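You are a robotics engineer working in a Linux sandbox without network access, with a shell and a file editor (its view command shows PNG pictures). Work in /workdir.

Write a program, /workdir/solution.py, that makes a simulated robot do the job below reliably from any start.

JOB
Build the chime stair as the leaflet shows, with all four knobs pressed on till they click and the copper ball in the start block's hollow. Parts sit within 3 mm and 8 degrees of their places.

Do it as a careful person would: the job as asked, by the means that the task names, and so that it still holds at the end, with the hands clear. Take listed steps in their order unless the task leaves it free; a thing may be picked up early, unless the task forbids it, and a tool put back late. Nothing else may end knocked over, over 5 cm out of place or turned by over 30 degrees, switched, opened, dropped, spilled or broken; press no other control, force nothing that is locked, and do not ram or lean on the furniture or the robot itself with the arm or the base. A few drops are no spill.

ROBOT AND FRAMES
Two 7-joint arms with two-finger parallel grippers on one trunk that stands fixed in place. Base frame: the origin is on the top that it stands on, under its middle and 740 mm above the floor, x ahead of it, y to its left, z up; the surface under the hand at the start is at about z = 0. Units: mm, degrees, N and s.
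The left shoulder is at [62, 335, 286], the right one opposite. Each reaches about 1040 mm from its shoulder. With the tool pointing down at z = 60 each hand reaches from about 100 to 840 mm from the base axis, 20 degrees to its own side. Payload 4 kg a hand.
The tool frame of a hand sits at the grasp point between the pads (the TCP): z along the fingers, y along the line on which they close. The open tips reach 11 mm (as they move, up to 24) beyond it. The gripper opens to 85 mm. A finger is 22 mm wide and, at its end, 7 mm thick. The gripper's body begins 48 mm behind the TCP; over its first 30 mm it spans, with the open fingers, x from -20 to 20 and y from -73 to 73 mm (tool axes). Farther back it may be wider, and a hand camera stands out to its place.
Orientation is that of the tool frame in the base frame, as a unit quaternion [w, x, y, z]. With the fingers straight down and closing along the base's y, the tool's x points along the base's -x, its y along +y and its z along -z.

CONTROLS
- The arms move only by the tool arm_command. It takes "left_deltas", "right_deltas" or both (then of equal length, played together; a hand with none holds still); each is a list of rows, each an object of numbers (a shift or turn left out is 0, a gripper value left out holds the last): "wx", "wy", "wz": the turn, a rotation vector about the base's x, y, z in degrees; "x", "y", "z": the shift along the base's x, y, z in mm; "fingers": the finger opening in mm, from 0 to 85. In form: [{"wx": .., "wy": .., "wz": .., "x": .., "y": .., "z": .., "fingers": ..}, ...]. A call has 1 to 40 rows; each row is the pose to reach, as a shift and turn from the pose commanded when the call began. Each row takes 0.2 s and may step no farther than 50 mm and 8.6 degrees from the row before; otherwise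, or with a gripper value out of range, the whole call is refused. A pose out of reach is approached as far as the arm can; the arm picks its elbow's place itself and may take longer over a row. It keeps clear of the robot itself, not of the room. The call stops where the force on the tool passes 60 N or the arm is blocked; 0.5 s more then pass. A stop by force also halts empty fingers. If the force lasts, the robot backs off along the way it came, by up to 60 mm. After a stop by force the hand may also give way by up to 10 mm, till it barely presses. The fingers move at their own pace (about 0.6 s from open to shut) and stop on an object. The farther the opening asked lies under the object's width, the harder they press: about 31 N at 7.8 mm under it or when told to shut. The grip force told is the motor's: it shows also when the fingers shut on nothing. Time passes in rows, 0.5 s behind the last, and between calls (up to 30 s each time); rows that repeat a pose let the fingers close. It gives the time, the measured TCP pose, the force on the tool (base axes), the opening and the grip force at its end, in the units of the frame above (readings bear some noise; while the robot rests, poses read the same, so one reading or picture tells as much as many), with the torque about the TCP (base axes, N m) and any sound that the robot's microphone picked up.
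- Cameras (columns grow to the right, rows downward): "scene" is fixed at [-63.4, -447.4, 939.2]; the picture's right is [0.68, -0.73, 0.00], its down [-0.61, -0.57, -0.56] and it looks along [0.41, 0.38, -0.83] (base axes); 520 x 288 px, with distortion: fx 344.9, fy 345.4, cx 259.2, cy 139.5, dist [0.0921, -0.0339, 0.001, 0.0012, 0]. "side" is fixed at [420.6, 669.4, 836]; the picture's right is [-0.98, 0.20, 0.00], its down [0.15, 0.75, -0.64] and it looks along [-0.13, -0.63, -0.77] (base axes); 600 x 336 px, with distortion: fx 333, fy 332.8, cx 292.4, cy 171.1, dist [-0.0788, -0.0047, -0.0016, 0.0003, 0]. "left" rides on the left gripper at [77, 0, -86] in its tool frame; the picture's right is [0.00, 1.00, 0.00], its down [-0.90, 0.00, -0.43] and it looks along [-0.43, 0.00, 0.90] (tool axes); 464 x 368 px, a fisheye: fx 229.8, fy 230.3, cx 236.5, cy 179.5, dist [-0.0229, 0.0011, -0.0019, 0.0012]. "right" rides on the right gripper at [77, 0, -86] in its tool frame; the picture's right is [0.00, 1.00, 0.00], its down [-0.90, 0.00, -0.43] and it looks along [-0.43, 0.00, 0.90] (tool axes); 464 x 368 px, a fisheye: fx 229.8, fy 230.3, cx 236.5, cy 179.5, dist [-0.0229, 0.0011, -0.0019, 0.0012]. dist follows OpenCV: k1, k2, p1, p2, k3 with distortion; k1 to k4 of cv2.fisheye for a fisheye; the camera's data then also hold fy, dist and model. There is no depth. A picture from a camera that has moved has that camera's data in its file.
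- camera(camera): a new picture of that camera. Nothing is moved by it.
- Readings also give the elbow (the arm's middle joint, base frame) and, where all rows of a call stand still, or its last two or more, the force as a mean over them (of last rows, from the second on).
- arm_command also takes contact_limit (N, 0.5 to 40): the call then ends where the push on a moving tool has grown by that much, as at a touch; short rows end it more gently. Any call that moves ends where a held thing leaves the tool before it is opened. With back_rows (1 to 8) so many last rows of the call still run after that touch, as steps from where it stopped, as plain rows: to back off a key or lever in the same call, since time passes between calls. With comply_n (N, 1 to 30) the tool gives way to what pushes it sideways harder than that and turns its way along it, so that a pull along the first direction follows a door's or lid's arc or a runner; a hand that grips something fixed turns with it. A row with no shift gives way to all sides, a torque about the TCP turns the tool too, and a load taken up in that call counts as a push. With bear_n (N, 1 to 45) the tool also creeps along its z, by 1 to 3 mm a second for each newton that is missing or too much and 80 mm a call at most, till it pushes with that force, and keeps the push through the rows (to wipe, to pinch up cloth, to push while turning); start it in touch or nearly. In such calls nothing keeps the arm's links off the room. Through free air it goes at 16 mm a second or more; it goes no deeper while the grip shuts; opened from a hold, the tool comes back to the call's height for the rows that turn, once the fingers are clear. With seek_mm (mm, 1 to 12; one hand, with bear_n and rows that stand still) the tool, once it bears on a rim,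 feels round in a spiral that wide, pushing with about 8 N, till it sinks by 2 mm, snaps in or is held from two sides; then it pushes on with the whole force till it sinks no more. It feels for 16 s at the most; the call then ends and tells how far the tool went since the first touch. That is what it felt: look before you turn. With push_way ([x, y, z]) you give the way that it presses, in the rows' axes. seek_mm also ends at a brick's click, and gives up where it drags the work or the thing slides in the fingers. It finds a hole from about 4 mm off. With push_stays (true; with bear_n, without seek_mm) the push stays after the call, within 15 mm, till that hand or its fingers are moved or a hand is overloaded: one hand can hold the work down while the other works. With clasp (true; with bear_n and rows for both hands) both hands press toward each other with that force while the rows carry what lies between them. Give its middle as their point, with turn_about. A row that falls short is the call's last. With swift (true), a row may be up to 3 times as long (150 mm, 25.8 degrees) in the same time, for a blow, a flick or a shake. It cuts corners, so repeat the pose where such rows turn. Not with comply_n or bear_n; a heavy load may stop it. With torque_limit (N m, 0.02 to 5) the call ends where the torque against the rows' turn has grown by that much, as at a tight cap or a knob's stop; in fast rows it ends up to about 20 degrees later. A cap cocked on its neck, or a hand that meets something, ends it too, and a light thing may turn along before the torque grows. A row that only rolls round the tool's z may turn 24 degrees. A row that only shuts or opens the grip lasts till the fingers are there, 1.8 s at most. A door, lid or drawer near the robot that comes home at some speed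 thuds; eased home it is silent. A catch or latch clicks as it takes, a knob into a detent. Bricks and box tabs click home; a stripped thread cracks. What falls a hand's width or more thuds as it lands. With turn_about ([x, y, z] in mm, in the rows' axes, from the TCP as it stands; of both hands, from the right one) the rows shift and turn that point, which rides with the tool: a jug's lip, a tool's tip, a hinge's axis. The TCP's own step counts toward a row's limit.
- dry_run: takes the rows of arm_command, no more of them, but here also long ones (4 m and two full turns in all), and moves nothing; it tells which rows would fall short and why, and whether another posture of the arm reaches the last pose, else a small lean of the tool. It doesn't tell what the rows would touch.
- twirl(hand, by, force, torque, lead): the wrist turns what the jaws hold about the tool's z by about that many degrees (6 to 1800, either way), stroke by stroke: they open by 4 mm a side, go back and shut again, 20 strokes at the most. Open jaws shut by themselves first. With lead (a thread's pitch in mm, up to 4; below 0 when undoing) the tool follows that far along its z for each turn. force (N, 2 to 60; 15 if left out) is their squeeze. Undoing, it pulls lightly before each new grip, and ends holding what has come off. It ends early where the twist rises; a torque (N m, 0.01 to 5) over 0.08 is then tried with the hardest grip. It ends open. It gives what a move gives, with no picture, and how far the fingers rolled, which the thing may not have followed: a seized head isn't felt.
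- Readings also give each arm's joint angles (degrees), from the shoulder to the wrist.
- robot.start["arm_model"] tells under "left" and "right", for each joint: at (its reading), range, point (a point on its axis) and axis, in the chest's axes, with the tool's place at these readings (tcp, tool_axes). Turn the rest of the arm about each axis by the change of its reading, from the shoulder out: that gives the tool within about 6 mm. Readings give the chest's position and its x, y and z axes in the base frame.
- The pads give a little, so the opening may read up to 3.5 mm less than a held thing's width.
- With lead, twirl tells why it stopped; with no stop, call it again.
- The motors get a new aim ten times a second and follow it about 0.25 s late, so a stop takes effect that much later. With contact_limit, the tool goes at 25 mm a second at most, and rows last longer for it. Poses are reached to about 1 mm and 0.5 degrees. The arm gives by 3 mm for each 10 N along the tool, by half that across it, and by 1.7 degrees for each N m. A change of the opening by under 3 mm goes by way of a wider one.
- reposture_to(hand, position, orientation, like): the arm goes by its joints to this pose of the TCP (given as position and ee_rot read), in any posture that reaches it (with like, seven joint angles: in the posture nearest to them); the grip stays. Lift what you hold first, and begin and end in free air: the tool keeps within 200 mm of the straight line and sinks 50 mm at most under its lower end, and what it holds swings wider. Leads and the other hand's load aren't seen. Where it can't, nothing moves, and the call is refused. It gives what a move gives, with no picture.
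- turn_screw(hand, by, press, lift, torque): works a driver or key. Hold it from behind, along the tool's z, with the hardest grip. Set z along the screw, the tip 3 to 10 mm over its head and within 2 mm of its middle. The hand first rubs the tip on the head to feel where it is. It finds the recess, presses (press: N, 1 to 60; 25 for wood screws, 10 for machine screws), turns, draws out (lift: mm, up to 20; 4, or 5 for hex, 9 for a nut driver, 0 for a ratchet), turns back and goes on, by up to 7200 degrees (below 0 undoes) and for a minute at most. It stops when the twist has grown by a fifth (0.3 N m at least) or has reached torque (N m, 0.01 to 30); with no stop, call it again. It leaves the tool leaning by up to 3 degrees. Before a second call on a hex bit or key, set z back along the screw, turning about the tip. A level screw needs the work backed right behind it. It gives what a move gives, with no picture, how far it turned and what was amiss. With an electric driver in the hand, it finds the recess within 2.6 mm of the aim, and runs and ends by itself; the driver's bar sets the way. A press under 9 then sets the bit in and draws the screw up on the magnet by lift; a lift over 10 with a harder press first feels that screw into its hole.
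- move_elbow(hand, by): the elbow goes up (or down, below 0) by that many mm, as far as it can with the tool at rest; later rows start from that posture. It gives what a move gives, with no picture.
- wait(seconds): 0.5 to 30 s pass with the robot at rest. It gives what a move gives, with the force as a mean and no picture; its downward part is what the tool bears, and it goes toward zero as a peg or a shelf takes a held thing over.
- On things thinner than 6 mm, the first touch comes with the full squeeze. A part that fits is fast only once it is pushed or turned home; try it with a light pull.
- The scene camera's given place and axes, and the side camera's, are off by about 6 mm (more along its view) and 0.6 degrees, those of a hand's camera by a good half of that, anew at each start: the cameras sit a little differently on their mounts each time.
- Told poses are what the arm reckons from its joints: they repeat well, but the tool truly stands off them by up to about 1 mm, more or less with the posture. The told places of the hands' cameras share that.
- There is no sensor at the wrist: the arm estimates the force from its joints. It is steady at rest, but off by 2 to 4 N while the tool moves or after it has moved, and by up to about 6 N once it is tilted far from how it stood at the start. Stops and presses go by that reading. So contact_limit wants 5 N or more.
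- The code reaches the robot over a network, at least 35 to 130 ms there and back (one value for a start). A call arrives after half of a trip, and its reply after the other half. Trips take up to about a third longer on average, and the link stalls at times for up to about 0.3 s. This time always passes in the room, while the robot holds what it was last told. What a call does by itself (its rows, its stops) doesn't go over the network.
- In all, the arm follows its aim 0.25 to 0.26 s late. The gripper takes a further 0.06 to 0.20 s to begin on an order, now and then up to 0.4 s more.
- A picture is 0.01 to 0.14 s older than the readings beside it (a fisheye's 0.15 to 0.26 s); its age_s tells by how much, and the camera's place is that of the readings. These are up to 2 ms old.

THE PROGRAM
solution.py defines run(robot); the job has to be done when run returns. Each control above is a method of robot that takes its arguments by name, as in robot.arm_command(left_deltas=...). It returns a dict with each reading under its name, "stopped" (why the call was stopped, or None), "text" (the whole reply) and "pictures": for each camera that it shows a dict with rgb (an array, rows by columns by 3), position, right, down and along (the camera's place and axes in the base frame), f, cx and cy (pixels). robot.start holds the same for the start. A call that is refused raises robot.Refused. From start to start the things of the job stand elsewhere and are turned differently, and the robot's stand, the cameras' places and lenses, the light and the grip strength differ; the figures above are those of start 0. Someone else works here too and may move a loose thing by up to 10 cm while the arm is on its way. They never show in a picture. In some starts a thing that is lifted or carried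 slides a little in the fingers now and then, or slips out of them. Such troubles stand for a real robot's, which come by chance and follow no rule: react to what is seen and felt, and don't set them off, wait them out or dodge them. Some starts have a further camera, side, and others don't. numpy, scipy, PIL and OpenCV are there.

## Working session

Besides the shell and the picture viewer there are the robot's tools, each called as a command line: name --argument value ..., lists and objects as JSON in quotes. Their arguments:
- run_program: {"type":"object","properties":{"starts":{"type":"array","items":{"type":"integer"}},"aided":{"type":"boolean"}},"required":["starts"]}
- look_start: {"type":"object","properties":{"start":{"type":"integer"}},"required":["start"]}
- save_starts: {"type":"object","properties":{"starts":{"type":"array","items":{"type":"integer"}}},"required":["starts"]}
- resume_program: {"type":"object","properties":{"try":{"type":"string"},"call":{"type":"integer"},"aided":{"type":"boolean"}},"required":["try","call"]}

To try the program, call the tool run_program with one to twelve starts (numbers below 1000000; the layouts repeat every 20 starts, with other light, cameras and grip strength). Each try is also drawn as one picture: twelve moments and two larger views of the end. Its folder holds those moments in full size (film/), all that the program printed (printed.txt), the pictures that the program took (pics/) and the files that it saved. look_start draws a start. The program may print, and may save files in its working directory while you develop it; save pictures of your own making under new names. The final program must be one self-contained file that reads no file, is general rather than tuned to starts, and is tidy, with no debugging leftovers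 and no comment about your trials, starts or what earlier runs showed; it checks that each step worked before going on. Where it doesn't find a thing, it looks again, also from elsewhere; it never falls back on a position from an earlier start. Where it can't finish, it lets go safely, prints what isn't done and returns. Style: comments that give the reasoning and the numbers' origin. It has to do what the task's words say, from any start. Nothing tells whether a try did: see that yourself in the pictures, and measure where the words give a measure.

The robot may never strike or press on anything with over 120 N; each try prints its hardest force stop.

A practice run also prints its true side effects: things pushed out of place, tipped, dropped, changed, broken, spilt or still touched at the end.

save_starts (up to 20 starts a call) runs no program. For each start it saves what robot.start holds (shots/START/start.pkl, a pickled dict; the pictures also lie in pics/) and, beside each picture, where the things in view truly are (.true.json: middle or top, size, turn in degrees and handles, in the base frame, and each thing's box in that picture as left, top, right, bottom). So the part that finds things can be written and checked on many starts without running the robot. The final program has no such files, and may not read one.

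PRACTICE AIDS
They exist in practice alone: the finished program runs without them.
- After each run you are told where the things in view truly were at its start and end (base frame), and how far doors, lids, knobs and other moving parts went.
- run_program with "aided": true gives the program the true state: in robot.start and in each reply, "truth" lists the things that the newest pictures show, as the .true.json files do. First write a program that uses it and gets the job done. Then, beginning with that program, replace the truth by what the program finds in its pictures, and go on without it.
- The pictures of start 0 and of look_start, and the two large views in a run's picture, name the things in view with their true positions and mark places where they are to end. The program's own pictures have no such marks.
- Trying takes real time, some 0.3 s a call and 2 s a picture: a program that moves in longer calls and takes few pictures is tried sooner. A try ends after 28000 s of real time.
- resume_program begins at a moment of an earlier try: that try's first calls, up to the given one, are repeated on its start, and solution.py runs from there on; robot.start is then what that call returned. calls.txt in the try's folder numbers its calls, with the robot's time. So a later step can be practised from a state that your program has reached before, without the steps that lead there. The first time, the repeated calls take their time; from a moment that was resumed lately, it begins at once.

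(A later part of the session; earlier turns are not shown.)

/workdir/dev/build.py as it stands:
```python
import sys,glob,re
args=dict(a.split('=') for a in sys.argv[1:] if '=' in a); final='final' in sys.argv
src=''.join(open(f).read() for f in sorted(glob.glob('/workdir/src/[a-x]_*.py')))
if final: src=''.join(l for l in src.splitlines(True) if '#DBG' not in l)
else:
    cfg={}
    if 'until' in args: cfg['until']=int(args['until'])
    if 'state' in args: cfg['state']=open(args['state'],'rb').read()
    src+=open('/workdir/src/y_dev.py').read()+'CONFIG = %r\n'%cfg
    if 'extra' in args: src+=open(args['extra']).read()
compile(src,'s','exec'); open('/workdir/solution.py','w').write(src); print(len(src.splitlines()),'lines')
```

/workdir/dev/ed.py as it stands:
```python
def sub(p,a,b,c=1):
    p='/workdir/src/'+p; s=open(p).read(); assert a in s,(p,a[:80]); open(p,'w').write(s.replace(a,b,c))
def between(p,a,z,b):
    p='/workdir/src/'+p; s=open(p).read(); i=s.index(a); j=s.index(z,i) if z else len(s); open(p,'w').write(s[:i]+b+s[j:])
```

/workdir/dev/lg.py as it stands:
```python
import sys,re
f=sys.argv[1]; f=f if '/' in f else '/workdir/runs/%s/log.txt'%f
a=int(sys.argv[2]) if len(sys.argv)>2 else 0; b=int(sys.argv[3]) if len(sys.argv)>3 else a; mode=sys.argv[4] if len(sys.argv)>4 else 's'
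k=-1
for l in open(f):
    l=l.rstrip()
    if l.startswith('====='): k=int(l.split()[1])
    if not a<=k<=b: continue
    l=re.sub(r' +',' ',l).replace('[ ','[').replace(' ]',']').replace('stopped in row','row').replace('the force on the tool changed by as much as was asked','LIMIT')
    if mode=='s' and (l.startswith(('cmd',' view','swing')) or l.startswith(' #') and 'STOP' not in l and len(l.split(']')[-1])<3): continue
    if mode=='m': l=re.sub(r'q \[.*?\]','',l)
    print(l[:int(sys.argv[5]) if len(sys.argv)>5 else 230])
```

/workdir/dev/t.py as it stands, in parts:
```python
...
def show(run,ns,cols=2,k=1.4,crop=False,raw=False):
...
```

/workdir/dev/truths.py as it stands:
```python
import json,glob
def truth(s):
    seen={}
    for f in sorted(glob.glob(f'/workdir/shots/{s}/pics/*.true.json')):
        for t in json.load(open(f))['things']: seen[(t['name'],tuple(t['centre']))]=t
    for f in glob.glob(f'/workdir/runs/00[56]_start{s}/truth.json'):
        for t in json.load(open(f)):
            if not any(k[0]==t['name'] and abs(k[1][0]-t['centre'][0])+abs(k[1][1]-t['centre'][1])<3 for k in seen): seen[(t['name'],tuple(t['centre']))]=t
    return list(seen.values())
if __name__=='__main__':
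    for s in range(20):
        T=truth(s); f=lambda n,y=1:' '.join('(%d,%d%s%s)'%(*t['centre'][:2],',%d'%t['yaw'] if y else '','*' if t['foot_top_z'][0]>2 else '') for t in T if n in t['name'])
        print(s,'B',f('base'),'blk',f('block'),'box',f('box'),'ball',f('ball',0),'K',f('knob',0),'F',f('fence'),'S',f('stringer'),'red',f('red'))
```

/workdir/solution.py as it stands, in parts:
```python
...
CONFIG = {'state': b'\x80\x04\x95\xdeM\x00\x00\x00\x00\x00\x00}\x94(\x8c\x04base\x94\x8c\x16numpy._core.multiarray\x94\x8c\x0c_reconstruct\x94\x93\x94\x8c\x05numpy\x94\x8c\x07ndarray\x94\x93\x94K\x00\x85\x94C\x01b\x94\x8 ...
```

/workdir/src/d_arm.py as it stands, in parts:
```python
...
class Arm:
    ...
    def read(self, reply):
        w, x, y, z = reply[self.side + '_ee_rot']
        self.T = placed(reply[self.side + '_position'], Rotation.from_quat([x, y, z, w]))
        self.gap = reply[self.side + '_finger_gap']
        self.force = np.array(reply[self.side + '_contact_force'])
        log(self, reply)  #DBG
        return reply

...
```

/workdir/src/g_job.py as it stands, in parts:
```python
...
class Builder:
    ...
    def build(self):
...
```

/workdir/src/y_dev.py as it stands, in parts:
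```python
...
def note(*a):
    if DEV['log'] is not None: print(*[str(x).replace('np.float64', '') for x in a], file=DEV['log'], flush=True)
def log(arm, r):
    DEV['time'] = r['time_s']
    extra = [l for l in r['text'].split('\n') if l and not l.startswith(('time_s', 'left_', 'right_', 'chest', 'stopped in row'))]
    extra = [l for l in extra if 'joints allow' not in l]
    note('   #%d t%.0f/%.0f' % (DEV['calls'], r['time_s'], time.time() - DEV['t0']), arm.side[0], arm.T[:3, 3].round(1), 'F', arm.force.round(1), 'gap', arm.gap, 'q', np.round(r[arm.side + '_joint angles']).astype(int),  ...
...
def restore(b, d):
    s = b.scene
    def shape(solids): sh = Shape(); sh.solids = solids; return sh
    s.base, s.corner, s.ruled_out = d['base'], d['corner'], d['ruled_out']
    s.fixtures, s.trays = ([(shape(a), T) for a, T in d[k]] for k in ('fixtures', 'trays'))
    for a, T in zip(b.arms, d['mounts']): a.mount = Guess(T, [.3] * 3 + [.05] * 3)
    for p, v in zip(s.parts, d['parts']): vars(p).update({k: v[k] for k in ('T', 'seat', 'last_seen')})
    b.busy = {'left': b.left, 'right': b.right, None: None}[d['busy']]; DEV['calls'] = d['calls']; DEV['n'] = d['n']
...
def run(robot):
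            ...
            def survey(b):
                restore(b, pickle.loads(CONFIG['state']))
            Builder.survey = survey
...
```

```bash
cd /workdir && python3 - <<'E'
s=open('dev/build.py').read()
s=s.replace("""    if 'state' in args: cfg['state']=open(args['state'],'rb').read()
""","""    if 'state' in args:      # state=RUN:K,RUN:K
        cfg['state']=[]
        for a in args['state'].split(','):
            r,k=a.split(':'); l=[l for l in open(f'/workdir/runs/{r}/log.txt') if l.startswith('===== %s '%k)][0].split()
            print(r,'call',l[-3],'t',l[-1]); cfg['state'].append((float(l[-1]),open(f'/workdir/runs/{r}/state_{int(k):02d}.pkl','rb').read()))
""")
open('dev/build.py','w').write(s)
exec(open('dev/ed.py').read())
sub('y_dev.py',"restore(b, pickle.loads(CONFIG['state']))","t, d = min(CONFIG['state'], key=lambda e: abs(e[0] - robot.start['time_s'])); note('resumed', t, robot.start['time_s']); restore(b, pickle.loads(d))")
E
python3 dev/build.py state=008_start6:10,008_start9:10
```

```text
008_start6 call 374 t 697.2
008_start9 call 390 t 656.2
1582 lines
```

resume_program --try "008_start6" --call 374

```text
start 6: the program ran to its end; ended at 736 s after 18 calls; force stops 0; side effects: none; picture: runs/009_start6/film.png
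truly, at the start (base frame, mm): chime stair base middle [349.0, -55.0, 11.0], turned -86.0 degrees; stepped stringer middle [363.0, 282.0, 42.0], turned -88.0 degrees; stepped stringer middle [417.0, 283.0, 42.0], turned -88.0 degrees; start block middle [142.0, 42.0, 53.0], turned -109.0 degrees; end box middle [536.0, -329.0, 25.0], turned -62.0 degrees; red chime bar middle [241.0, 254.0, 16.0], turned -88.0 degrees; orange chime bar middle [237.0, 404.0, 16.0], turned -88.0 degrees; yellow chime bar middle [244.0, 154.0, 16.0], turned -88.0 degrees; green chime bar middle [239.0, 354.0, 16.0], turned -88.0 degrees; blue chime bar middle [243.0, 204.0, 16.0], turned -88.0 degrees; purple chime bar middle [240.0, 304.0, 16.0], turned -88.0 degrees; copper ball middle [195.0, -349.0, 10.0], turned -84.0 degrees; sloping fence middle [377.0, -360.0, 46.0], turned -90.0 degrees; sloping fence middle [431.0, -360.0, 46.0], turned -90.0 degrees; push-on knob middle [226.0, -494.0, 11.0], turned -22.0 degrees; push-on knob middle [342.0, -295.0, 11.0], turned 16.0 degrees
truly, at the end (base frame, mm): chime stair base middle [347.0, -57.0, 11.0], turned -87.0 degrees; stepped stringer middle [312.0, -59.0, 54.0], turned -82.0 degrees; stepped stringer middle [383.0, -55.0, 54.0], turned -92.0 degrees; start block middle [342.0, 49.0, 69.0], turned -87.0 degrees; end box middle [353.0, -163.0, 41.0], turned -86.0 degrees; red chime bar middle [345.0, 10.0, 85.0], turned -87.0 degrees; orange chime bar middle [346.0, -16.0, 77.0], turned -87.0 degrees; yellow chime bar middle [347.0, -43.0, 69.0], turned -86.0 degrees; green chime bar middle [349.0, -70.0, 61.0], turned -86.0 degrees; blue chime bar middle [350.0, -97.0, 53.0], turned -87.0 degrees; purple chime bar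 middle [352.0, -125.0, 45.0], turned -86.0 degrees; copper ball middle [194.0, -349.0, 10.0], turned -85.0 degrees; sloping fence middle [377.0, -360.0, 46.0], turned -90.0 degrees; sloping fence middle [431.0, -360.0, 46.0], turned -90.0 degrees; push-on knob middle [226.0, -494.0, 11.0], turned -22.0 degrees; push-on knob middle [342.0, -295.0, 11.0], turned 16.0 degrees
ation=[w, x, y, z],
        ^^^^^^^^^^^^^^^^^^^^^^^^^^^^^^^^^^^^^^^^^^^^^^^^^^^^^^^^^^^^^^^^^^^^^^^^
        like=self.posture(goal).tolist()))['stopped']
        ^^^^^^^^^^^^^^^^^^^^^^^^^^^^^^^^^
  File "solution.py", line 1566, in f
    def f(**k): DEV['calls'] += 1; return getattr(s.r, n)(**k)
                                          ~~~~~~~~~~~~~~~^^^^^
           ~~~~~~~~~~~~^^
Refused: it found no way there; nothing moved

TROUBLE ball the grip missed ; END 735.7 987.514848947525
```

resume_program --try "008_start9" --call 390

```text
start 9: the program ran to its end; ended at 1147 s after 306 calls; force stops 0; side effects: none; picture: runs/010_start9/film.png
truly, at the start (base frame, mm): chime stair base middle [228.0, 101.0, 11.0], turned 150.0 degrees; stepped stringer middle [421.0, 403.0, 42.0], turned -90.0 degrees; stepped stringer middle [475.0, 403.0, 42.0], turned -90.0 degrees; start block middle [283.0, -233.0, 57.0], turned 107.0 degrees; end box middle [468.0, -17.0, 25.0], turned -112.0 degrees; red chime bar middle [299.0, 378.0, 16.0], turned -90.0 degrees; orange chime bar middle [298.0, 528.0, 16.0], turned -90.0 degrees; yellow chime bar middle [299.0, 278.0, 16.0], turned -90.0 degrees; green chime bar middle [298.0, 478.0, 16.0], turned -90.0 degrees; blue chime bar middle [299.0, 328.0, 16.0], turned -90.0 degrees; purple chime bar middle [299.0, 428.0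, 16.0], turned -90.0 degrees; copper ball middle [183.0, -77.0, 6.0], turned -5.0 degrees; sloping fence middle [427.0, -210.0, 46.0], turned -90.0 degrees; sloping fence middle [481.0, -210.0, 46.0], turned -90.0 degrees; push-on knob middle [385.0, -198.0, 11.0], turned -60.0 degrees; push-on knob middle [480.0, 149.0, 7.0], turned -48.0 degrees
truly, at the end (base frame, mm): chime stair base middle [228.0, 102.0, 11.0], turned 150.0 degrees; stepped stringer middle [246.0, 132.0, 54.0], turned 155.0 degrees; stepped stringer middle [211.0, 71.0, 54.0], turned 145.0 degrees; start block middle [320.0, 48.0, 69.0], turned 149.0 degrees; end box middle [137.0, 155.0, 41.0], turned 150.0 degrees; red chime bar middle [287.0, 67.0, 85.0], turned 150.0 degrees; orange chime bar middle [263.0, 80.0, 77.0], turned 150.0 degrees; yellow chime bar middle [240.0, 94.0, 69.0], turned 150.0 degrees; green chime bar middle [217.0, 108.0, 61.0], turned 150.0 degrees; blue chime bar middle [193.0, 123.0, 53.0], turned 150.0 degrees; purple chime bar middle [170.0, 135.0, 45.0], turned 150.0 degrees; copper ball middle [330.0, 43.0, 98.0], turned 44.0 degrees; sloping fence middle [237.0, 116.0, 80.0], turned 150.0 degrees; sloping fence middle [220.0, 88.0, 80.0], turned 150.0 degrees; push-on knob middle [135.0, 138.0, 65.0], turned -71.0 degrees; push-on knob middle [152.0, 165.0, 65.0], turned -88.0 degrees
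TROUBLE knob it is not where it was ; END 1147.1 1859.603176832199
```

```bash
cd /workdir; python3 dev/brief.py 010_start9; python3 dev/lg.py 010_start9 10 14 s 330; echo; python3 dev/lg.py 009_start6 10 10 m 200 | head -60
```

```text
010_start9 
10 ball L s.75 s.69 u.58/.33 u.54/.33 D2.2 i.75z-1
11 fence L s.86 s.84 u.64/.69 u.66/.75 D9.8 i.85z1 F0.5
12 fence L s.86 s.85 u.62/.73 u.64/.77 D9.6 i.85z1 F0.7
13 knob R(detour) s.73 s.01 !knob it not where it was! R(detour) s.73 s.73 R s.73 s.73 u.73/.33<SLID -0.5,0.1,1.9 r-0.3> u.75/.42<SLID -0.3,0.1,-0.6 r-2.0> D-0.1 PRES-0.1 PRES-4.3 i.64z-1 F0.2 F-0.0
14 knob R s.7 s.7 u.68/.5<SLID -0.3,0.2,0.2 r-2.4> u.71/.5<SLID -0.2,0.1,0.6 r-1.9> D-0.1 PRES-0.2 PRES-7.9 i.64z-1 F0.2 F-0.2
15 knob R s.73 s.73 u.67/.46<SLID -0.3,0.1,0.1 r-2.2> u.63/.48<SLID -0.2,0.2,0.4 r-2.1> D-0.2 PRES-0.5 PRES-1.6 i.45z-1 F0.4 F-0.2
16 knob R s.73 s.73 u.63/.5<SLID -0.2,0.1,0.1 r-2.0> u.61/.48<SLID -0.2,0.1,0.1 r-1.8> D-0.2 PRES-0.5 PRES-4.7 i.64z-1 F0.2 F-0.6
===== 10 ball call 390 t 656.2
plan ball left 2.5 [0. 0. 26.19 137.79 -115.82 -0.] (4.5, 0, 0) None
sight ball 0.75 [-0.85 0.86 -0.07 -0. -0. 0.] [182.69 -77.14 -0.04 -0. -0. 0.1]
sight ball 0.69 [-0.47 -0.08 -0.04 0. 0. -0.] [182.21 -77.22 -0.08 -0. -0. 0.1]
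line_up 0.58 0.33 work [0.41 0.85 -0.4 -0.12 0.1 -0.15] load [-0.11 -0.05 0.35 0. -0. 0.] off [-0.47 -0.85 32.86 -0.07 -0.2 0.3]
line_up 0.54 0.33 work [-0.21 0.31 -0.03 -0.12 0.07 0.06] load [-0.08 0. 0.13 -0. -0. -0.] off [0.98 -0.03 8.34 -0.06 -0.16 0.24]
aligned [0.22 0.24 4.84 0.31 0.1 -0.25]
descended [0.28 0.26 2.24 0.34 -0.01 -0.25]
inspect ball 0.75 [0.88 0.54 -0.77 -0.1 0.17 0.] work [0.03 0.27 -0.1 -0.1 -0.03 0.13]
inspect ball 0.75 [0.54 0.52 -0. -0. 0. 0.] work [0.03 0.27 -0.1 -0.1 -0.03 0.13]
===== 11 fence call 424 t 711.9
plan fence left 0.9 [-13.5 -0. 50.25 0. 180. 0.] (180, 0) None
sight fence 0.86 [-0.4 0.54 0.02 -0.04 0.01 0.15] [427.2 -209.91 9.96 -0.03 -0.01 -89.7]
sight fence 0.84 [-0.16 0.09 0.32 0.01 -0.09 -0.03] [427.29 -209.74 10.28 -0.09 -0.09 -89.73]
line_up 0.64 0.69 work [-0.39 -0.98 -0.25 -0.27 -0.09 0.01] load [-0.25 0.11 -0.39 0.02 -0.25 -0.16] off [0.6 0.24 53.39 0.02 -0.22 -0.13]
line_up 0.66 0.75 work [-0.11 0.52 -0.13 -0.3 -0.05 0.04] load [-0.03 0.09 -0.26 0. 0.02 -0.1] off [0.26 -0.05 28.41 0.03 -0.22 -0.05]
aligned [-0.16 -0.76 23.92 -0.09 -0.26 -0.15]
descended [0.02 -0.23 9.82 -0.09 -0.26 -0.15]
inspect fence 0.85 [-0.68 -0.23 1.33 -0.31 0.28 0.2] work [0.27 -0.41 0.41 -0.33 -0.18 -0.08]
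inspect fence 0.85 [-0.46 0.05 0.04 0.01 -0.01 0.1] work [0.27 -0.41 0.41 -0.33 -0.18 -0.08]
 #456 t765/1111 l [236.6 114.8 110.9] F [0.5 0.4 2.] gap 0.0 q [49 16 -2 133 0 31 -21] STOP row 13 (left hand): LIMIT; the
felt [0.24 -0.52 0.49] [0.5 0.4 2.]
===== 12 fence call 457 t 765.9
plan fence left 0.8 [-13.5 -0. 50.25 0. 180. 0.] (180, 0) None
sight fence 0.86 [-0.48 0.59 0.04 -0.02 0.02 0.12] [481.27 -209.67 9.95 -0.01 -0. -89.68]
sight fence 0.85 [0.28 -0.04 0.22 0.01 -0.08 -0.04] [481.24 -209.95 10.17 -0.07 -0.07 -89.72]
line_up 0.62 0.73 work [0.17 0.27 0.11 -0.14 -0.21 0.04] load [0.07 0.14 -0.26 -0.01 -0.47 -0.18] off [0.7 -0.31 52.08 0.28 -0.76 0.25]
line_up 0.64 0.77 work [-0.09 0.25 0.35 -0.04 -0.27 0.03] load [0.16 0.13 0.25 -0.03 0.28 -0.08] off [-0.03 -0.38 28.38 -0.28 0.43 -0.18]
aligned [-0.16 -0.05 24.31 0.36 0.32 -0.18]
descended [-0.46 -0.05 9.61 0.36 0.32 -0.18]
inspect fence 0.85 [-0.61 0.07 1.27 0.28 0.15 -0.04] work [0.03 -0.48 0.39 -0.23 -0.23 -0.03]
inspect fence 0.85 [-0.51 -0.07 0.05 0. -0.02 0.04] work [0.03 -0.48 0.39 -0.23 -0.23 -0.03]
 #490 t819/1216 l [220.8 86.9 111.1] F [-0.9 0.3 1.] gap 0.0 q [56 18 0 130 1 32 -27] STOP row 12 (left hand): LIMIT; the
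felt [0.52 -0.7 0.69] [-0.9 0.3 1.]
===== 13 knob call 491 t 820.2
plan knob right 1.9 [4.73 -1.76 27.82 -173.1 31.15 22.79] (7.5, 0, -15) [375. -5. 0. 0. 0. 0.]
sight knob 0.73 [0.38 0.82 -0.1 0. 0.01 0.26] [251.59 -413.38 -0.06 0. 0.01 0.66]
sight knob 0.01 [0.58 -0.27 0.05 -0. -0.01 -0.] [252.17 -413.65 -0.01 0. 0. 0.66]
spot knob
find [((0.73), [272.0, -480.1, -0.2], 0.4)] next [(0.3)]
TROUBLE knob it is not where it was
plan knob right 2.0 [2.54 4.36 27.82 148.65 85.39 -19.57] (7.5, 0, -15) [375. -5. 0. -0. -0. -150.]
sight knob 0.73 [0.15 0.25 0.11 -0. 0. -0.03] [272.19 -479.86 -0.07 -0. 0.01 0.35]
sight knob 0.73 [-0.23 -0.21 -0.13 0. -0. 0.01] [271.96 -480.08 -0.19 -0. 0. 0.36]
 #523 t894/1320 r [375.1 -10.3 27.6] F [1. 0.6 3.4] gap 14.8 q [32 40 -8 116 -27 16 -102] STOP row 15 (right hand): LIMIT; the
plan knob right 0.2 [-0. -0. 25.8 45.8 174.08 0.] (7.5, 0, 0) None
sight knob 0.73 [-0.12 0.71 -0.05 -0.01 -0.01 0.06] [375.56 -5.51 -0.05 -0.01 0. -149.85]
sight knob 0.73 [0.4 -0. -0.07 0. 0. -0.04] [375.21 -5.71 -0.12 -0.01 0. -149.88]
line_up 0.73 0.33 work [-0.79 0.44 0.2 -0.3 -0.14 -0.22] load [-0.54 0.12 1.95 -0. -0.32 -0.] off [1.17 -0.75 36.08 0.78 -0.03 0.31]
line_up 0.75 0.42 work [0.15 0.07 0.1 -0.26 -0.17 -0.01] load [-0.33 0.07 -0.64 -0. -2. -0.] off [-0.09 0.86 15.81 2.01 0.14 -0.13]
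aligned [0.49 -0.13 9.78 -0.24 0.28 -0.18]
 #549 t933/1394 r [321. 65.1 140.8] F [0.2 -2.1 5.1] gap 14.8 q [55 31 -2 98 1 49 2] heard: snap
descended [0.13 0.24 -0.12 -0.18 0.38 -0.18]
pressed [0.32 -2.41 -0.13 -0.67 0. -0.12]
pressed [0.14 -5.46 -4.34 -1.08 -0.02 -0.02]
inspect knob 0.64 [0.19 0.33 -1.25 0.04 -0.02 -0.06] work [-0.18 0.07 0.34 -0.4 -0.07 -0.07]
inspect knob 0.73 [0.14 0.04 -0.02 0. 0. -0.05] work [-0.18 0.07 0.34 -0.4 -0.07 -0.07]
felt [0.52 0.73 0.19] [-0.1 0.3 5.9]
felt [3.12 5.73 -0.01] [-1.8 -3.6 40.]
===== 14 knob call 563 t 953.2
plan knob right 0.1 [-0. 0. 25.8 177.28 31.17 0.] (7.5, 0, 0) None
sight knob 0.7 [0.58 -0.93 -0.16 0.01 0.01 -0.06] [608.99 -218.58 -0.06 0. 0.01 -0.01]
sight knob 0.7 [-0.02 0.09 -0.09 -0.01 -0. -0.19] [608.97 -218.48 -0.15 -0. 0.01 -0.2]
line_up 0.68 0.5 work [0.03 0.01 0.45 -0.35 -0.11 0.] load [-0.33 0.16 0.22 -0.01 -2.35 0.] off [0.16 -0.06 38.15 2.71 0.01 -0.06]
line_up 0.71 0.5 work [-0.11 0.02 0.48 -0.29 -0.12 0.01] load [-0.19 0.12 0.62 -0.01 -1.9 -0.] off [-0.05 0.29 13.81 2. 0.24 -0.05]
aligned [0.56 -0.64 10.53 -0.04 -0.12 -0.03]
 #594 t993/1535 r [304.4 36.1 141.6] F [-0.6 -1.5 6.5] gap 15.2 q [54 26 -2 106 0 43 4] heard: snap
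descended [0.27 0.07 -0.06 -0.04 -0.13 -0.18]
pressed [0.33 -0.36 -0.16 -0.29 -0.11 -0.18]
pressed [0.21 -2.73 -7.87 -0.51 -0.25 -0.02]
inspect knob 0.64 [0.12 0.21 -0.68 0.07 -0.44 -0.04] work [-0.15 -0.14 0.31 -0.27 -0.11 0.07]
inspect knob 0.73 [0.04 0.1 -0.01 0. -0. -0.03] work [-0.15 -0.14 0.31 -0.27 -0.11 0.07]
felt [-0.49 0.53 0.19] [0. -0.4 6.1]
felt [-0.29 1.23 -0.21] [-5.2 -8. 39.5]

===== 10 ball call 374 t 697.4
plan ball right 5.3 [14.77 -0.01 28.56 -175.73 0.03 38.96] (4.5, 4, 0) None
cmd 4 [0. 0. 61.26 0. 0. 0.] None {}
 #375 t702/914 r [353.4 -165.6 159.7] F [-0.1 -2.1 2.9] gap 60.1 
cmd 1 [0. 0. 0. 0. 0. 0.] 25.7 {}
 #376 t703/917 r [353.4 -165.4 159.8] F [-0.6 -2.5 2.6] gap 26.0 
swing [211. -350. 162.] 0 [-4. 13. 0. 130. 2. 61. 3.]
 #377 t710/930 r [211.5 -350.6 161.5] F [-0.2 -1.7 2.5] gap 26.0 
cmd 3 [-0.02 0.22 -40.59 0.2 0.04 -0.16] None {}
 #378 t711/934 r [210.8 -350.4 121.2] F [-0.5 -0.3 4.2] gap 26.0 
 #379 t712/936 r [210.9 -350.4 121.4] F [-0.4 -0.1 4.5] gap 26.0 
 view 65
sight ball 0.75 [-0.44 0.75 0.61 -0. -0. -0.] [196.27 -349.63 3.96 -0. -0. 0.02]
cmd 14 [0.14 0.77 -64.89 -0.24 0.2 0.32] None {'contact_limit': 10}
 #381 t715/944 r [211. -349.6 56.] F [0.8 -0.5 3.2] gap 26.0 
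 #382 t716/945 r [211.1 -349.6 56.1] F [0.2 -0.8 3.3] gap 26.0 
 view 66
sight ball 0.66 [-0.07 0.32 -0.05 0. 0. -0.] [196.2 -349.31 3.9 -0. -0. 0.02]
cmd 2 [-0.13 0.29 -2.64 0.2 -0.2 -0.15] None {}
 #384 t718/948 r [211.5 -348.7 53.2] F [0.7 0.1 2.9] gap 26.0 
cmd 8 [-0.53 -0.61 -20.74 -0.39 -0.07 -0.15] None {'contact_limit': 8}
 #385 t720/950 r [210.7 -349.3 33.1] F [0.4 0. 2.] gap 26.0 
cmd 2 [0. 0. 0. 0. 0. 0.] 4.699999999999999 {}
 #386 t721/953 r [212.1 -349.3 34.9] F [0.5 0.6 7.1] gap 1.2 
cmd 2 [0. 0. 0. 0. 0. 0.] 25.7 {}
 #387 t723/958 r [212.2 -349.3 34.8] F [-1.9 -0.4 0.7] gap 25.7 
TROUBLE ball the grip missed
plan ball left 5.1 [4.49 3.76 28.21 163.1 59.33 -21.47] (4.5, 0, 0) None
cmd 6 [0. 0. 119.64 0. 0. 0.] None {}
 #388 t727/966 r [210.7 -349.2 152.2] F [0.9 -1.6 2.5] gap 25.7 
cmd 1 [0. 0. 0. 0. 0. 0.] 85 {}
 #389 t728/969 r [210.8 -349.2 152.1] F [0.8 -2. 2.6] gap 85.2 
swing [330. -417. 260.] 90 [-18. 0. 0. 116. -0. 64. 108.]
 #390 t734/984 r [330.3 -416.9 259.9] F [-0.7 -1.1 1.6] gap 85.2 
cmd 1 [0. 0. 0. 0. 0. 0.] 25.7 {}
 #391 t736/987 l [369.7 399.6 259.8] F [0.8 0.3 0.] gap 26.0 
swing [201. -346. 153.] 40 [72. 56. 0. 47. -15. 72. -108.]
Traceback (most recent call last):
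 File "solution.py", line 1576, in run
 _run(Counting(robot))
 ~~~~^^^^^^^^^^^^^^^^^
 File "solution.py", line 1523, in run
 Builder(robot).build()
 ~~~~~~~~~~~~~~~~~~~~^^
 File "solution.py", line 1517, in build
 if not self.install(part):
 ~~~~~~~~~~~~^^^^^^
 File "solution.py", line 1503, in install
 held = self.take(plan.arm, part, plan.take) @ inv(plan.put.T)
 ~~~~~~~~~^^^^^^^^^^^^^^^^^^^^^^^^^^^
 File "solution.py", line 1369, in take
 self.travel(arm, raised(part.T @ grip.T, part.rise + 65), grip.width + OPEN_BY)
 ~~~~~~~~~~~^^^^^^^^^^^^^^^^^^^^^^^^^^^^^^^^^^^^^^^^^^^^^^^^^^^^^^^^^^^^^^^^^^^^
 File "solution.py", line 1120, in travel
 stopped = stopped or arm.swing(stop)
 ~~~~~~~~~^^^^^^
 File "solution.py", line 795, in swing
 return self.read(self.robot.reposture_to(
 ~~~~~~~~~~~~~~~~~~~~~~~^
```

View /workdir/runs/010_start9/film.png

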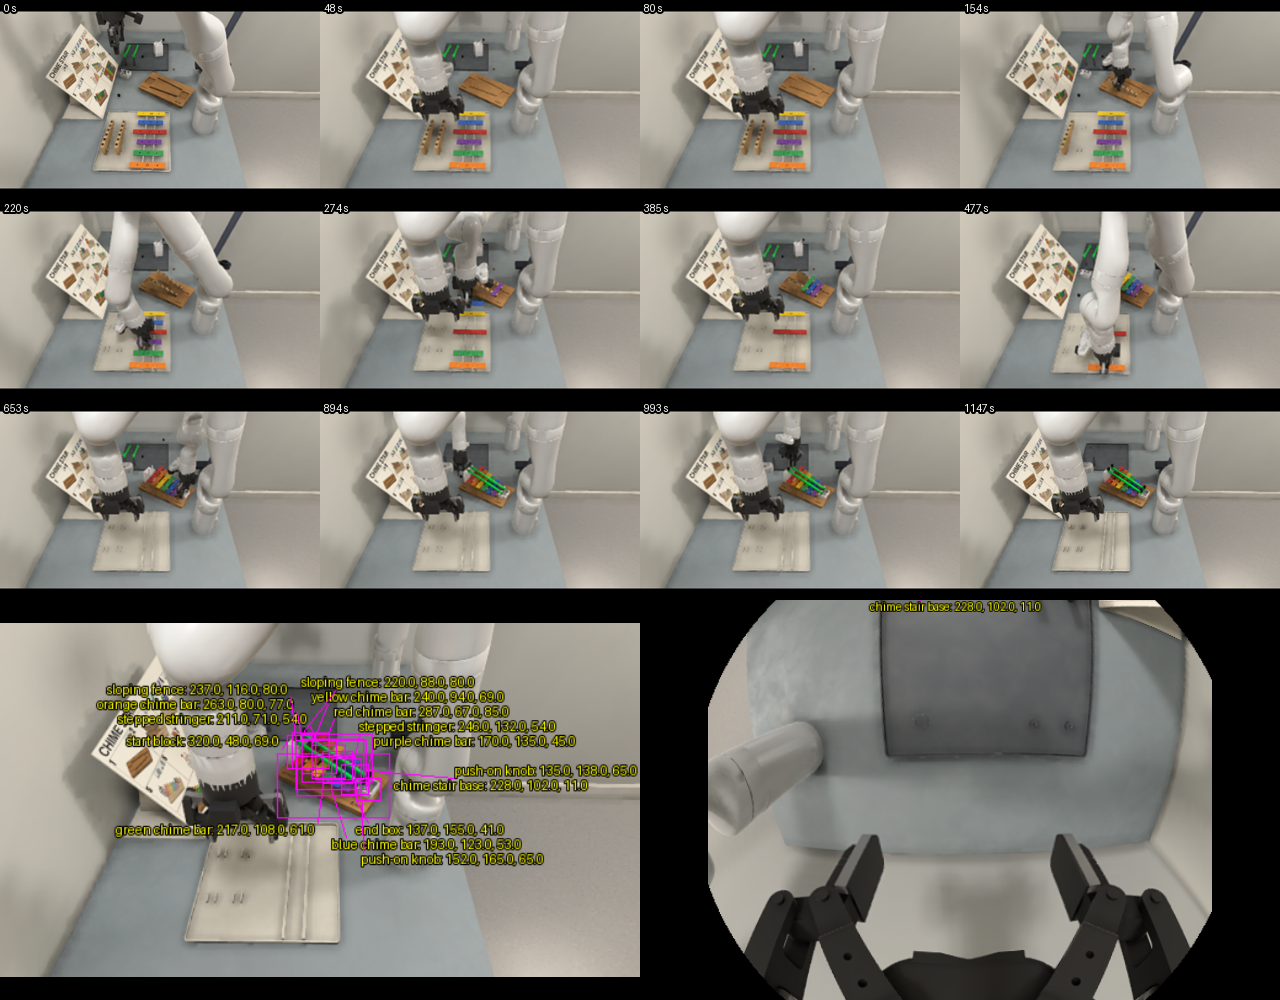

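```bash
cd /workdir && grep -n "heard" runs/*/log.txt | cut -c1-220; python3 dev/lg.py 010_start9 15 15 m 200 | sed -n 18,70p; python3 dev/lg.py 010_start9 10 10 m 200 | grep -B3 -A3 "gap 1[0-3]" | head -20; cat > /tmp/b3.py <<'E'
exec(open('/workdir/dev/t.py').read())
import re
L=open('/workdir/runs/010_start9/log.txt').read()
for k in (10,11,13,15): print(k,re.findall(r'view (\d+)',L.split('===== %d '%k)[1].split('=====')[0]))
show('010_start9',[67,68,69,72,73,74],cols=3,k=1.4)
E
python3 /tmp/b3.py
```

```text
runs/008_start1/log.txt:860:   #417 t770/1251 r [ 325.1 -113.2  150.5] F [-0.6 -1.9 -0.8] gap 84.8 q [ 37  18  -3 118   2  44  48]  heard: thud
runs/008_start3/log.txt:765:   #371 t663/1131 r [137.   34.8 152.9] F [0.2 2.3 0.9] gap 85.2 q [ 66  24  -1 111 -18  53 -58]  heard: thud
runs/010_start9/log.txt:323:   #549 t933/1394 r [321.   65.1 140.8] F [ 0.2 -2.1  5.1] gap 14.8 q [55 31 -2 98  1 49  2]  heard: snap
runs/010_start9/log.txt:413:   #594 t993/1535 r [304.4  36.1 141.6] F [-0.6 -1.5  6.5] gap 15.2 q [ 54  26  -2 106   0  43   4]  heard: snap
runs/010_start9/log.txt:501:   #638 t1054/1663 r [150.6 163.9  83.5] F [1.6 0.1 4.8] gap 15.2 q [ 85  40   3  94   4  45 -84]  heard: snap
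runs/010_start9/log.txt:583:   #679 t1115/1786 r [127.8 137.   83.5] F [-0.3 -1.4  5.5] gap 14.8 q [ 86  37   2 100   4  43 -86]  heard: snap
sight knob 0.73 [-0.19 0.01 -0.1 0. -0. 0.21] [480.34 148.71 -0.14 -0. 0.01 0.46]
cmd 2 [0.15 -0.39 -3.64 -0.09 -0.17 0.46] None {}
 #618 t1027/1620 r [480.6 148.2 45.9] F [0.2 1.4 0.8] gap 28.1 
cmd 8 [-0.25 0.51 -20.24 0.44 -0.2 -0.] None {'contact_limit': 8}
 #619 t1029/1622 r [480.6 149.2 26.1] F [0.4 1.2 1.4] gap 28.1 
cmd 2 [-0.2 -0.39 -0.35 0. 0. 0.] None {}
 #620 t1030/1623 r [480.7 149.3 26.3] F [0.3 1.3 1.1] gap 28.1 
cmd 2 [-0.28 -0.47 -0.51 0. 0. 0.] None {}
 #621 t1031/1624 r [479.6 148.1 25.3] F [0.9 1.1 0.1] gap 28.1 
cmd 2 [0.6 0.49 0.29 0. 0. 0.] None {}
 #622 t1032/1625 r [480.1 148.8 25.3] F [0.9 0.5 1.3] gap 28.1 
cmd 2 [0. 0. 0. 0. 0. 0.] 7 {}
 #623 t1033/1627 r [480.1 148.8 25.4] F [1. 0.5 1.2] gap 15.2 
cmd 5 [0. 0. 16. 0. 0. 0.] None {}
 #624 t1034/1629 r [480.1 148.8 41.9] F [0.8 0.2 -0.4] gap 15.2 
cmd 6 [0. 0. 123.67 0. 0. 0.] None {}
 #625 t1036/1632 r [479.6 148.7 165.7] F [0.4 0.7 -0.3] gap 15.2 
swing [152. 163. 166.] 1 [80. 33. 0. 88. 0. 59. -79.]
 #626 t1041/1637 r [151.8 163.5 166.2] F [1.8 0.8 -0.2] gap 15.2 
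cmd 3 [0.22 -0.23 -45.16 0. 0.13 -0.19] None {}
 #627 t1042/1639 r [152.1 163.3 120.5] F [0.5 0.9 0.7] gap 15.2 
 #628 t1043/1640 r [152.2 163.3 120.4] F [0.5 0.8 0.9] gap 15.2 
 view 100
line_up 0.67 0.46 work [0.2 -1.18 0.97 -0.51 0.3 0.26] load [-0.34 0.06 0.15 -0. -2.25 0.] off [-0.35 0.25 37.11 1.81 -2.17 -0.58]
cmd 6 [-1.23 0.29 -22.61 0.48 -2.79 0.57] None {'contact_limit': 8}
 #630 t1045/1645 r [151. 162.9 97.9] F [1.1 1.2 1.4] gap 15.2 
 #631 t1046/1646 r [151. 162.9 98.] F [1.1 1.1 1.4] gap 15.2 
 view 101
line_up 0.63 0.48 work [0.19 0.32 0.98 -0.47 0.28 -0.04] load [-0.25 0.2 0.4 -0.01 -2.1 -0.] off [-0.05 0.7 14.28 0.68 -1.96 0.39]
cmd 2 [-0.59 0.83 -3.8 -0.39 -2.03 -0.41] None {}
 #633 t1047/1650 r [149.7 163.9 94.] F [0.8 0.3 1.2] gap 15.2 
cmd 2 [0.53 -0.11 0.16 0. 0. 0.] None {}
 #634 t1048/1651 r [151. 164.2 93.9] F [0.4 0.8 0.5] gap 15.2 
cmd 2 [-0.43 -0.35 0.24 0. 0. 0.] None {}
 #635 t1049/1652 r [151. 164.1 93.9] F [0.5 0.9 0.6] gap 15.2 
cmd 2 [-0.43 -0.27 0.24 0. 0. 0.] None {}
 #636 t1050/1653 r [150. 163.2 94.2] F [0.4 1.3 0.5] gap 15.2 
cmd 2 [0.37 0.45 0. 0. 0. 0.] None {}
 #637 t1051/1655 r [150.1 164. 94.1] F [-0.2 1.2 0.8] gap 15.2 
aligned [0.39 -0.05 10.4 0.06 0.04 -0.13]
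cmd 12 [-0. -0. -12.4 0. 0. 0.] None {'contact_limit': 7}
 #638 t1054/1663 r [150.6 163.9 83.5] F [1.6 0.1 4.8] gap 15.2  heard: snap
descended [-0.05 -0.12 -0.2 0.06 0.04 -0.13]
 #639 t1055/1667 r [150.5 164. 83.5] F [1.6 0. 4.9] gap 15.2 
 view 102
cmd 10 [0. 0. 0. 0. 0. 0.] None {'bear_n': 15}
 #641 t1058/1677 r [150.9 164.9 83.2] F [0.3 -2.9 15.1] gap 15.2 
pressed [0.25 -1.23 -0.51 -0.14 -0.07 -0.12]
cmd 10 [0. 0. 0. 0. 0. 0.] None {'bear_n': 25}
 #642 t1060/1686 r [150.8 165.3 82.1] F [-0.5 -6.2 24.6] gap 15.2 
pressed [0.42 -1.52 -1.61 -0.15 0.18 -0.13]
 #643 t1061/1690 r [150.8 165.4 82.1] F [-0.6 -6.2 24.6] gap 15.2 
 view 103
cmd 2 [-0.39 -0.1 0.33 0. 0. 0.] None {}
 #404 t690/978 l [182.7 -77.3 26.] F [-0.5 0.1 1.4] gap 25.7 
cmd 2 [0. 0. 0. 0. 0. 0.] 4.699999999999999 {}
 #405 t691/980 l [182.7 -77.2 25.9] F [-0.3 0.1 1.4] gap 12.5 
cmd 5 [0. 0. 16. 0. 0. 0.] None {}
 #406 t693/983 l [182.4 -77. 42.7] F [-0.1 0.6 -0.4] gap 12.5 
cmd 6 [0. 0. 123.28 0. 0. 0.] None {}
 #407 t694/986 l [181.7 -77. 165.7] F [0. -0.4 -0.3] gap 12.5 
swing [331. 43. 166.] -30 [47. 21. 0. 109. -0. 50. -17.]
 #408 t696/990 l [331.6 44.1 165.9] F [-0.4 -0.5 0.3] gap 12.5 
cmd 2 [-0.55 -0.8 -15.92 0.17 0.19 0.2] None {}
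 #409 t697/992 l [330.6 42.8 149.7] F [-0.2 0.4 0.7] gap 12.5 
 #410 t698/994 l [330.7 42.7 150.] F [-0.2 0.7 0.7] gap 12.5 
 view 67
line_up 0.58 0.33 work [0.41 0.85 -0.4 -0.12 0.1 -0.15] load [-0.11 -0.05 0.35 0. -0. 0.] off [-0.47 -0.85 32.86 -0.07 -0.2 0.3]
cmd 6 [-0.84 -0.41 -23.86 -0.16 -0.14 -0.3] None {'contact_limit': 8}
 #412 t700/999 l [329.2 42.5 125.6] F [0.6 0.5 -0.9] gap 12.5 
 #413 t701/1001 l [329.3 42.4 125.9] F [0.8 0.5 -0.9] gap 12.5 
 view 68
line_up 0.54 0.33 work [-0.21 0.31 -0.03 -0.12 0.07 0.06] load [-0.08 0. 0.13 -0. -0. -0.] off [0.98 -0.03 8.34 -0.06 -0.16 0.24]
10 ['65', '66', '67', '68', '69']
11 ['70', '71', '72', '73', '74']
13 ['80', '81', '82', '83', '84', '85', '86', '87', '88', '89', '90']
15 ['98', '99', '100', '101', '102', '103', '104']
```

View /workdir/pics/a.png

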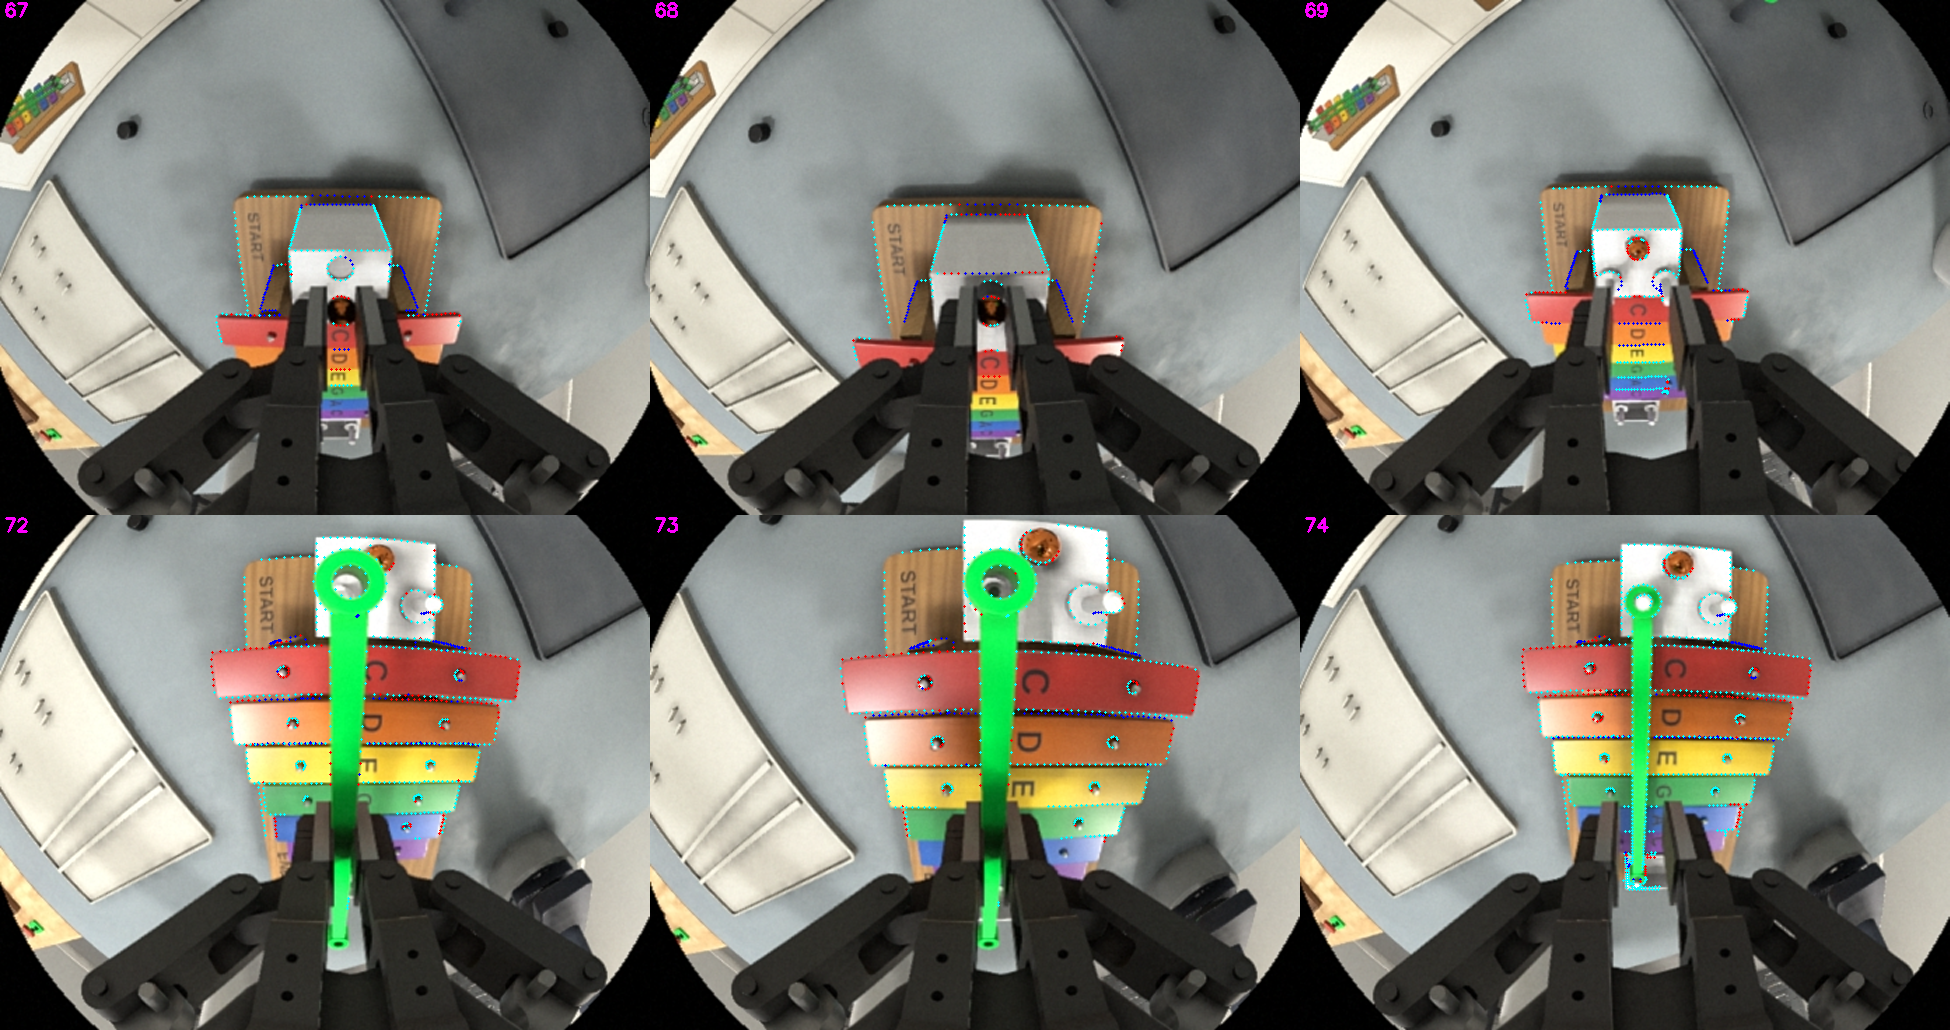

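```bash
cd /workdir && python3 dev/brief.py 007_start0 007_start4 007_start8 007_start10 008_start1 008_start3 | cut -c1-200; grep -n -B8 -A6 "left the tool" runs/00[78]*/log.txt | cut -c1-260 | head -60
```

```text
007_start0 
0 string L s.83 s.83 u0.93/.55] u0.93/.55] u0.94/.77] u0.94/.77] D0.2 i.79z0
1 string L s.83 s.82 u0.88/.65] u0.88/.23] u0.85/.81] u0.85/.41] D7.2 SOUG6.0 i.8z0
2 purple L s.82 s.87 u0.79/.84] u0.79/.84] u0.79/.84] u0.79/.84] D-0.7 i.86z-2
3 blue R s.88 s.82 u0.74/.77] u0.74/.73] u0.73/.78] u0.75/.75] D-0.5 i.85z-2
4 green
007_start4 
0 string L s.83 s.88 u0.92/.55] u0.92/.44] u0.92/.73] u0.92/.64] D4.6 SOUG1.7 i.72z0
1 string !ringer the hand has no room for it! !ringer the hand has no room for it! !ringer the hand has no room for it! !ringer the hand has no room for it! !ringer the hand has no room for it! !ringe
007_start8 
0 string L s.85 s.88 u0.93/.71] u0.93/.71] u0.93/.8 u0.93/.8 D0.4 i.82z0
1 string L s.84 s.85 u0.74/.72] u0.74/.72] u0.74/.81] u0.74/.81] D-0.1 i.78z0
2 purple L s.81 s.87 u0.77/.84] u0.77/.84] u0.78/.8 u0.78/.8 D-0.5 i.86z-3
3 blue R s.88 s.83 u0.68/.73] u0.68/.72] <LEFT TOOL> u0.66/.25] u0.66/.1 D4.9 SOUG-4.8 i.25z1
4 green
007_start10 
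0 string L s.79 s.79 u0.92/.57] u0.92/.57] u0.92/.78] u0.92/.78] D0.4 i.79z0
1 string L s.8 s.8 u0.84/.61] u0.84/.61] u0.83/.77] u0.83/.77] D-0.1 i.75z0
2 purple L s.83 s.82 u0.77/.78] u0.77/.74] u0.75/.78] u0.75/.73] D-0.9 i.85z-2
3 blue L s.82 s.84 u0.77/.81] u0.77/.79] u0.78/.82] u0.78/.81] D-0.5 i.86z-2
4 green
008_start1 
0 string L s.83 s.86 u.92/.57 u.93/.82 D0.1 i.78z0
1 string L s.83 s.85 u.85/.58 u.84/.8 D-0.1 i.77z0
2 purple L s.83 s.86 u.78/.79 u.75/.8 D5.3 i.86z-1 F-0.4
3 blue R s.88 s.82 u.74/.75 u.73/.75 D5.9 i.86z-1 F-0.0
4 green L s.83 s.87 u.66/.76 u.66/.81 D6.0 i.86z-1 F-0.5
5 yellow R s.89 s.88 u.72/.81 u.78/.81 D-0.3 i.87z-0 F-0.3
6 orange L s.84 s.88 u.72/.72 u.77/.81 D-0.2 i.88z-0 F-0.5
7 red L s.85 s.83 u.77/.63 u.77/.68 D9.0 u.77/.65 D6.3 i.85z-0 F-0.4
8 start R s.7 s.76 u.7/.45 u.7/.5 D1.4 u.69/.53 D1.7 SOUG2.1 u.71/.53 D7.6 SOUG1.5 u.7/.55 D1.8 SOUG2.8 i.42z2
9 end L(detour) s.81 s.66 R s.72 s.74 u.57/.69 u.56/.64 D1.4 u.52/.57 D6.8 SOUG1.3 u.49/.63 ! box the stair is not where it was! <thud> L s.18 !end box it not where it was! R s.2 !end box it not where
008_start3 
0 string L s.85 s.85 u.91/.72 u.92/.8 D0.3 i.81z0
1 string L s.84 s.82 u.77/.75 u.83/.82 D-0.1 i.81z0
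2 purple L s.82 s.87 u.77/.8 u.76/.83 D6.5 i.86z-2 F-0.6
3 blue R s.88 s.84 u.69/.76 u.65/.78 D6.0 i.86z-1 F-0.2
4 green L s.83 s.87 u.69/.82 u.71/.84 D5.9 i.83z-2 F-0.7
5 yellow L s.89 s.86 u.68/.82 u.69/.82 D-0.7 i.87z-0 F-0.5
6 orange L s.87 s.85 u.72/.71 u.76/.78 D-0.5 i.88z-1 F-0.4
7 red R s.9 s.89 u.8/.72 u.78/.78 D5.9 i.85z1 F-0.2
8 start R s.73 s.72 u.74/.67 u.71/.71 D2.1 u.58/.67 D1.7 SOUG1.8 u.62/.68 D1.9 SOUG1.9 u.6/.67 D2.0 SOUG1.3 i.68z1
9 end R s.78 s.75 u.55/.61 u.48/.6 ! box the stair is not where it was! <thud> R s.07 !end box it not where it was! R(detour) s.26 !end box it not where it was! L s.22 !end box it not where it was!
runs/007_start8/log.txt-296-   #139 t288/472 r [258.5  90.3 164. ] F [-0.4  2.2  0.6] gap 22.0 q [63 29 -2 95  1 55 21]  
runs/007_start8/log.txt-297-cmd 3 [  0.2   -0.15 -49.76   0.18   0.07   0.16] None {}
runs/007_start8/log.txt-298-   #140 t289/474 r [258.4  89.7 114.6] F [-0.6  0.   0.9] gap 22.0 q [63 33 -2 99  1 47 21]  
runs/007_start8/log.txt-299-   #141 t290/475 r [258.5  89.9 114.4] F [-0.5  0.2  0.7] gap 22.0 q [63 33 -2 99  1 47 21]  
runs/007_start8/log.txt-300-   view 28
runs/007_start8/log.txt-301-line_up [0.68 0.73] work [ 0.24 -0.65  0.03  0.01  0.13  0.15] load [ 0.08  0.07  1.87  0.   -1.3   0.01] off [-0.62  0.39 38.35 -1.02  0.02 -0.27]
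runs/007_start8/log.txt-302-line_up [0.68 0.72] work [ 0.24 -0.65  0.03  0.01  0.13  0.15] load [ 0.34  0.12  0.89 -0.   -0.25  0.02] off [-0.57  0.75 39.34  0.03  0.01 -0.29]
runs/007_start8/log.txt-303-cmd 6 [  0.46  -0.76 -23.34  -0.03  -0.01   0.29] None {'contact_limit': 8}
runs/007_start8/log.txt:304:   #143 t292/479 r [258.8  89.9 104. ] F [-1.4 -0.6 -0.1] gap 12.8 q [ 63  34  -2 100   1  45  21] STOP stopped in row 4 (right hand): the held thing left the tool; the commanded pose is now the 
runs/007_start8/log.txt-305-   #144 t293/481 r [258.9  89.9 103.9] F [-1.7 -0.5 -0.1] gap 14.1 q [ 63  34  -2 100   1  45  21]  
runs/007_start8/log.txt-306-   view 29
runs/007_start8/log.txt-307-line_up [0.66 0.25] work [ 0.51  0.23  0.25  0.09  0.23 -0.02] load [ 2.8  -1.32 -0.03  0.01 -0.5  -0.08] off [-2.14  3.39 28.72 -0.58 -0.05  0.3 ]
runs/007_start8/log.txt-308-line_up [0.66 0.1 ] work [ 0.51  0.23  0.25  0.09  0.23 -0.02] load [ 1.3  -0.54  0.07  0.01 -0.05 -0.06] off [-1.35  1.95 28.62 -0.13 -0.05  0.28]
runs/007_start8/log.txt-309-cmd 2 [  1.17  -2.06 -16.63   0.13   0.04  -0.28] None {}
runs/007_start8/log.txt-310-   #146 t294/485 r [259.3  87.4  87.3] F [-0.5  0.9  1. ] gap 14.1 q [ 63  36  -2 101   2  42  21]  
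```

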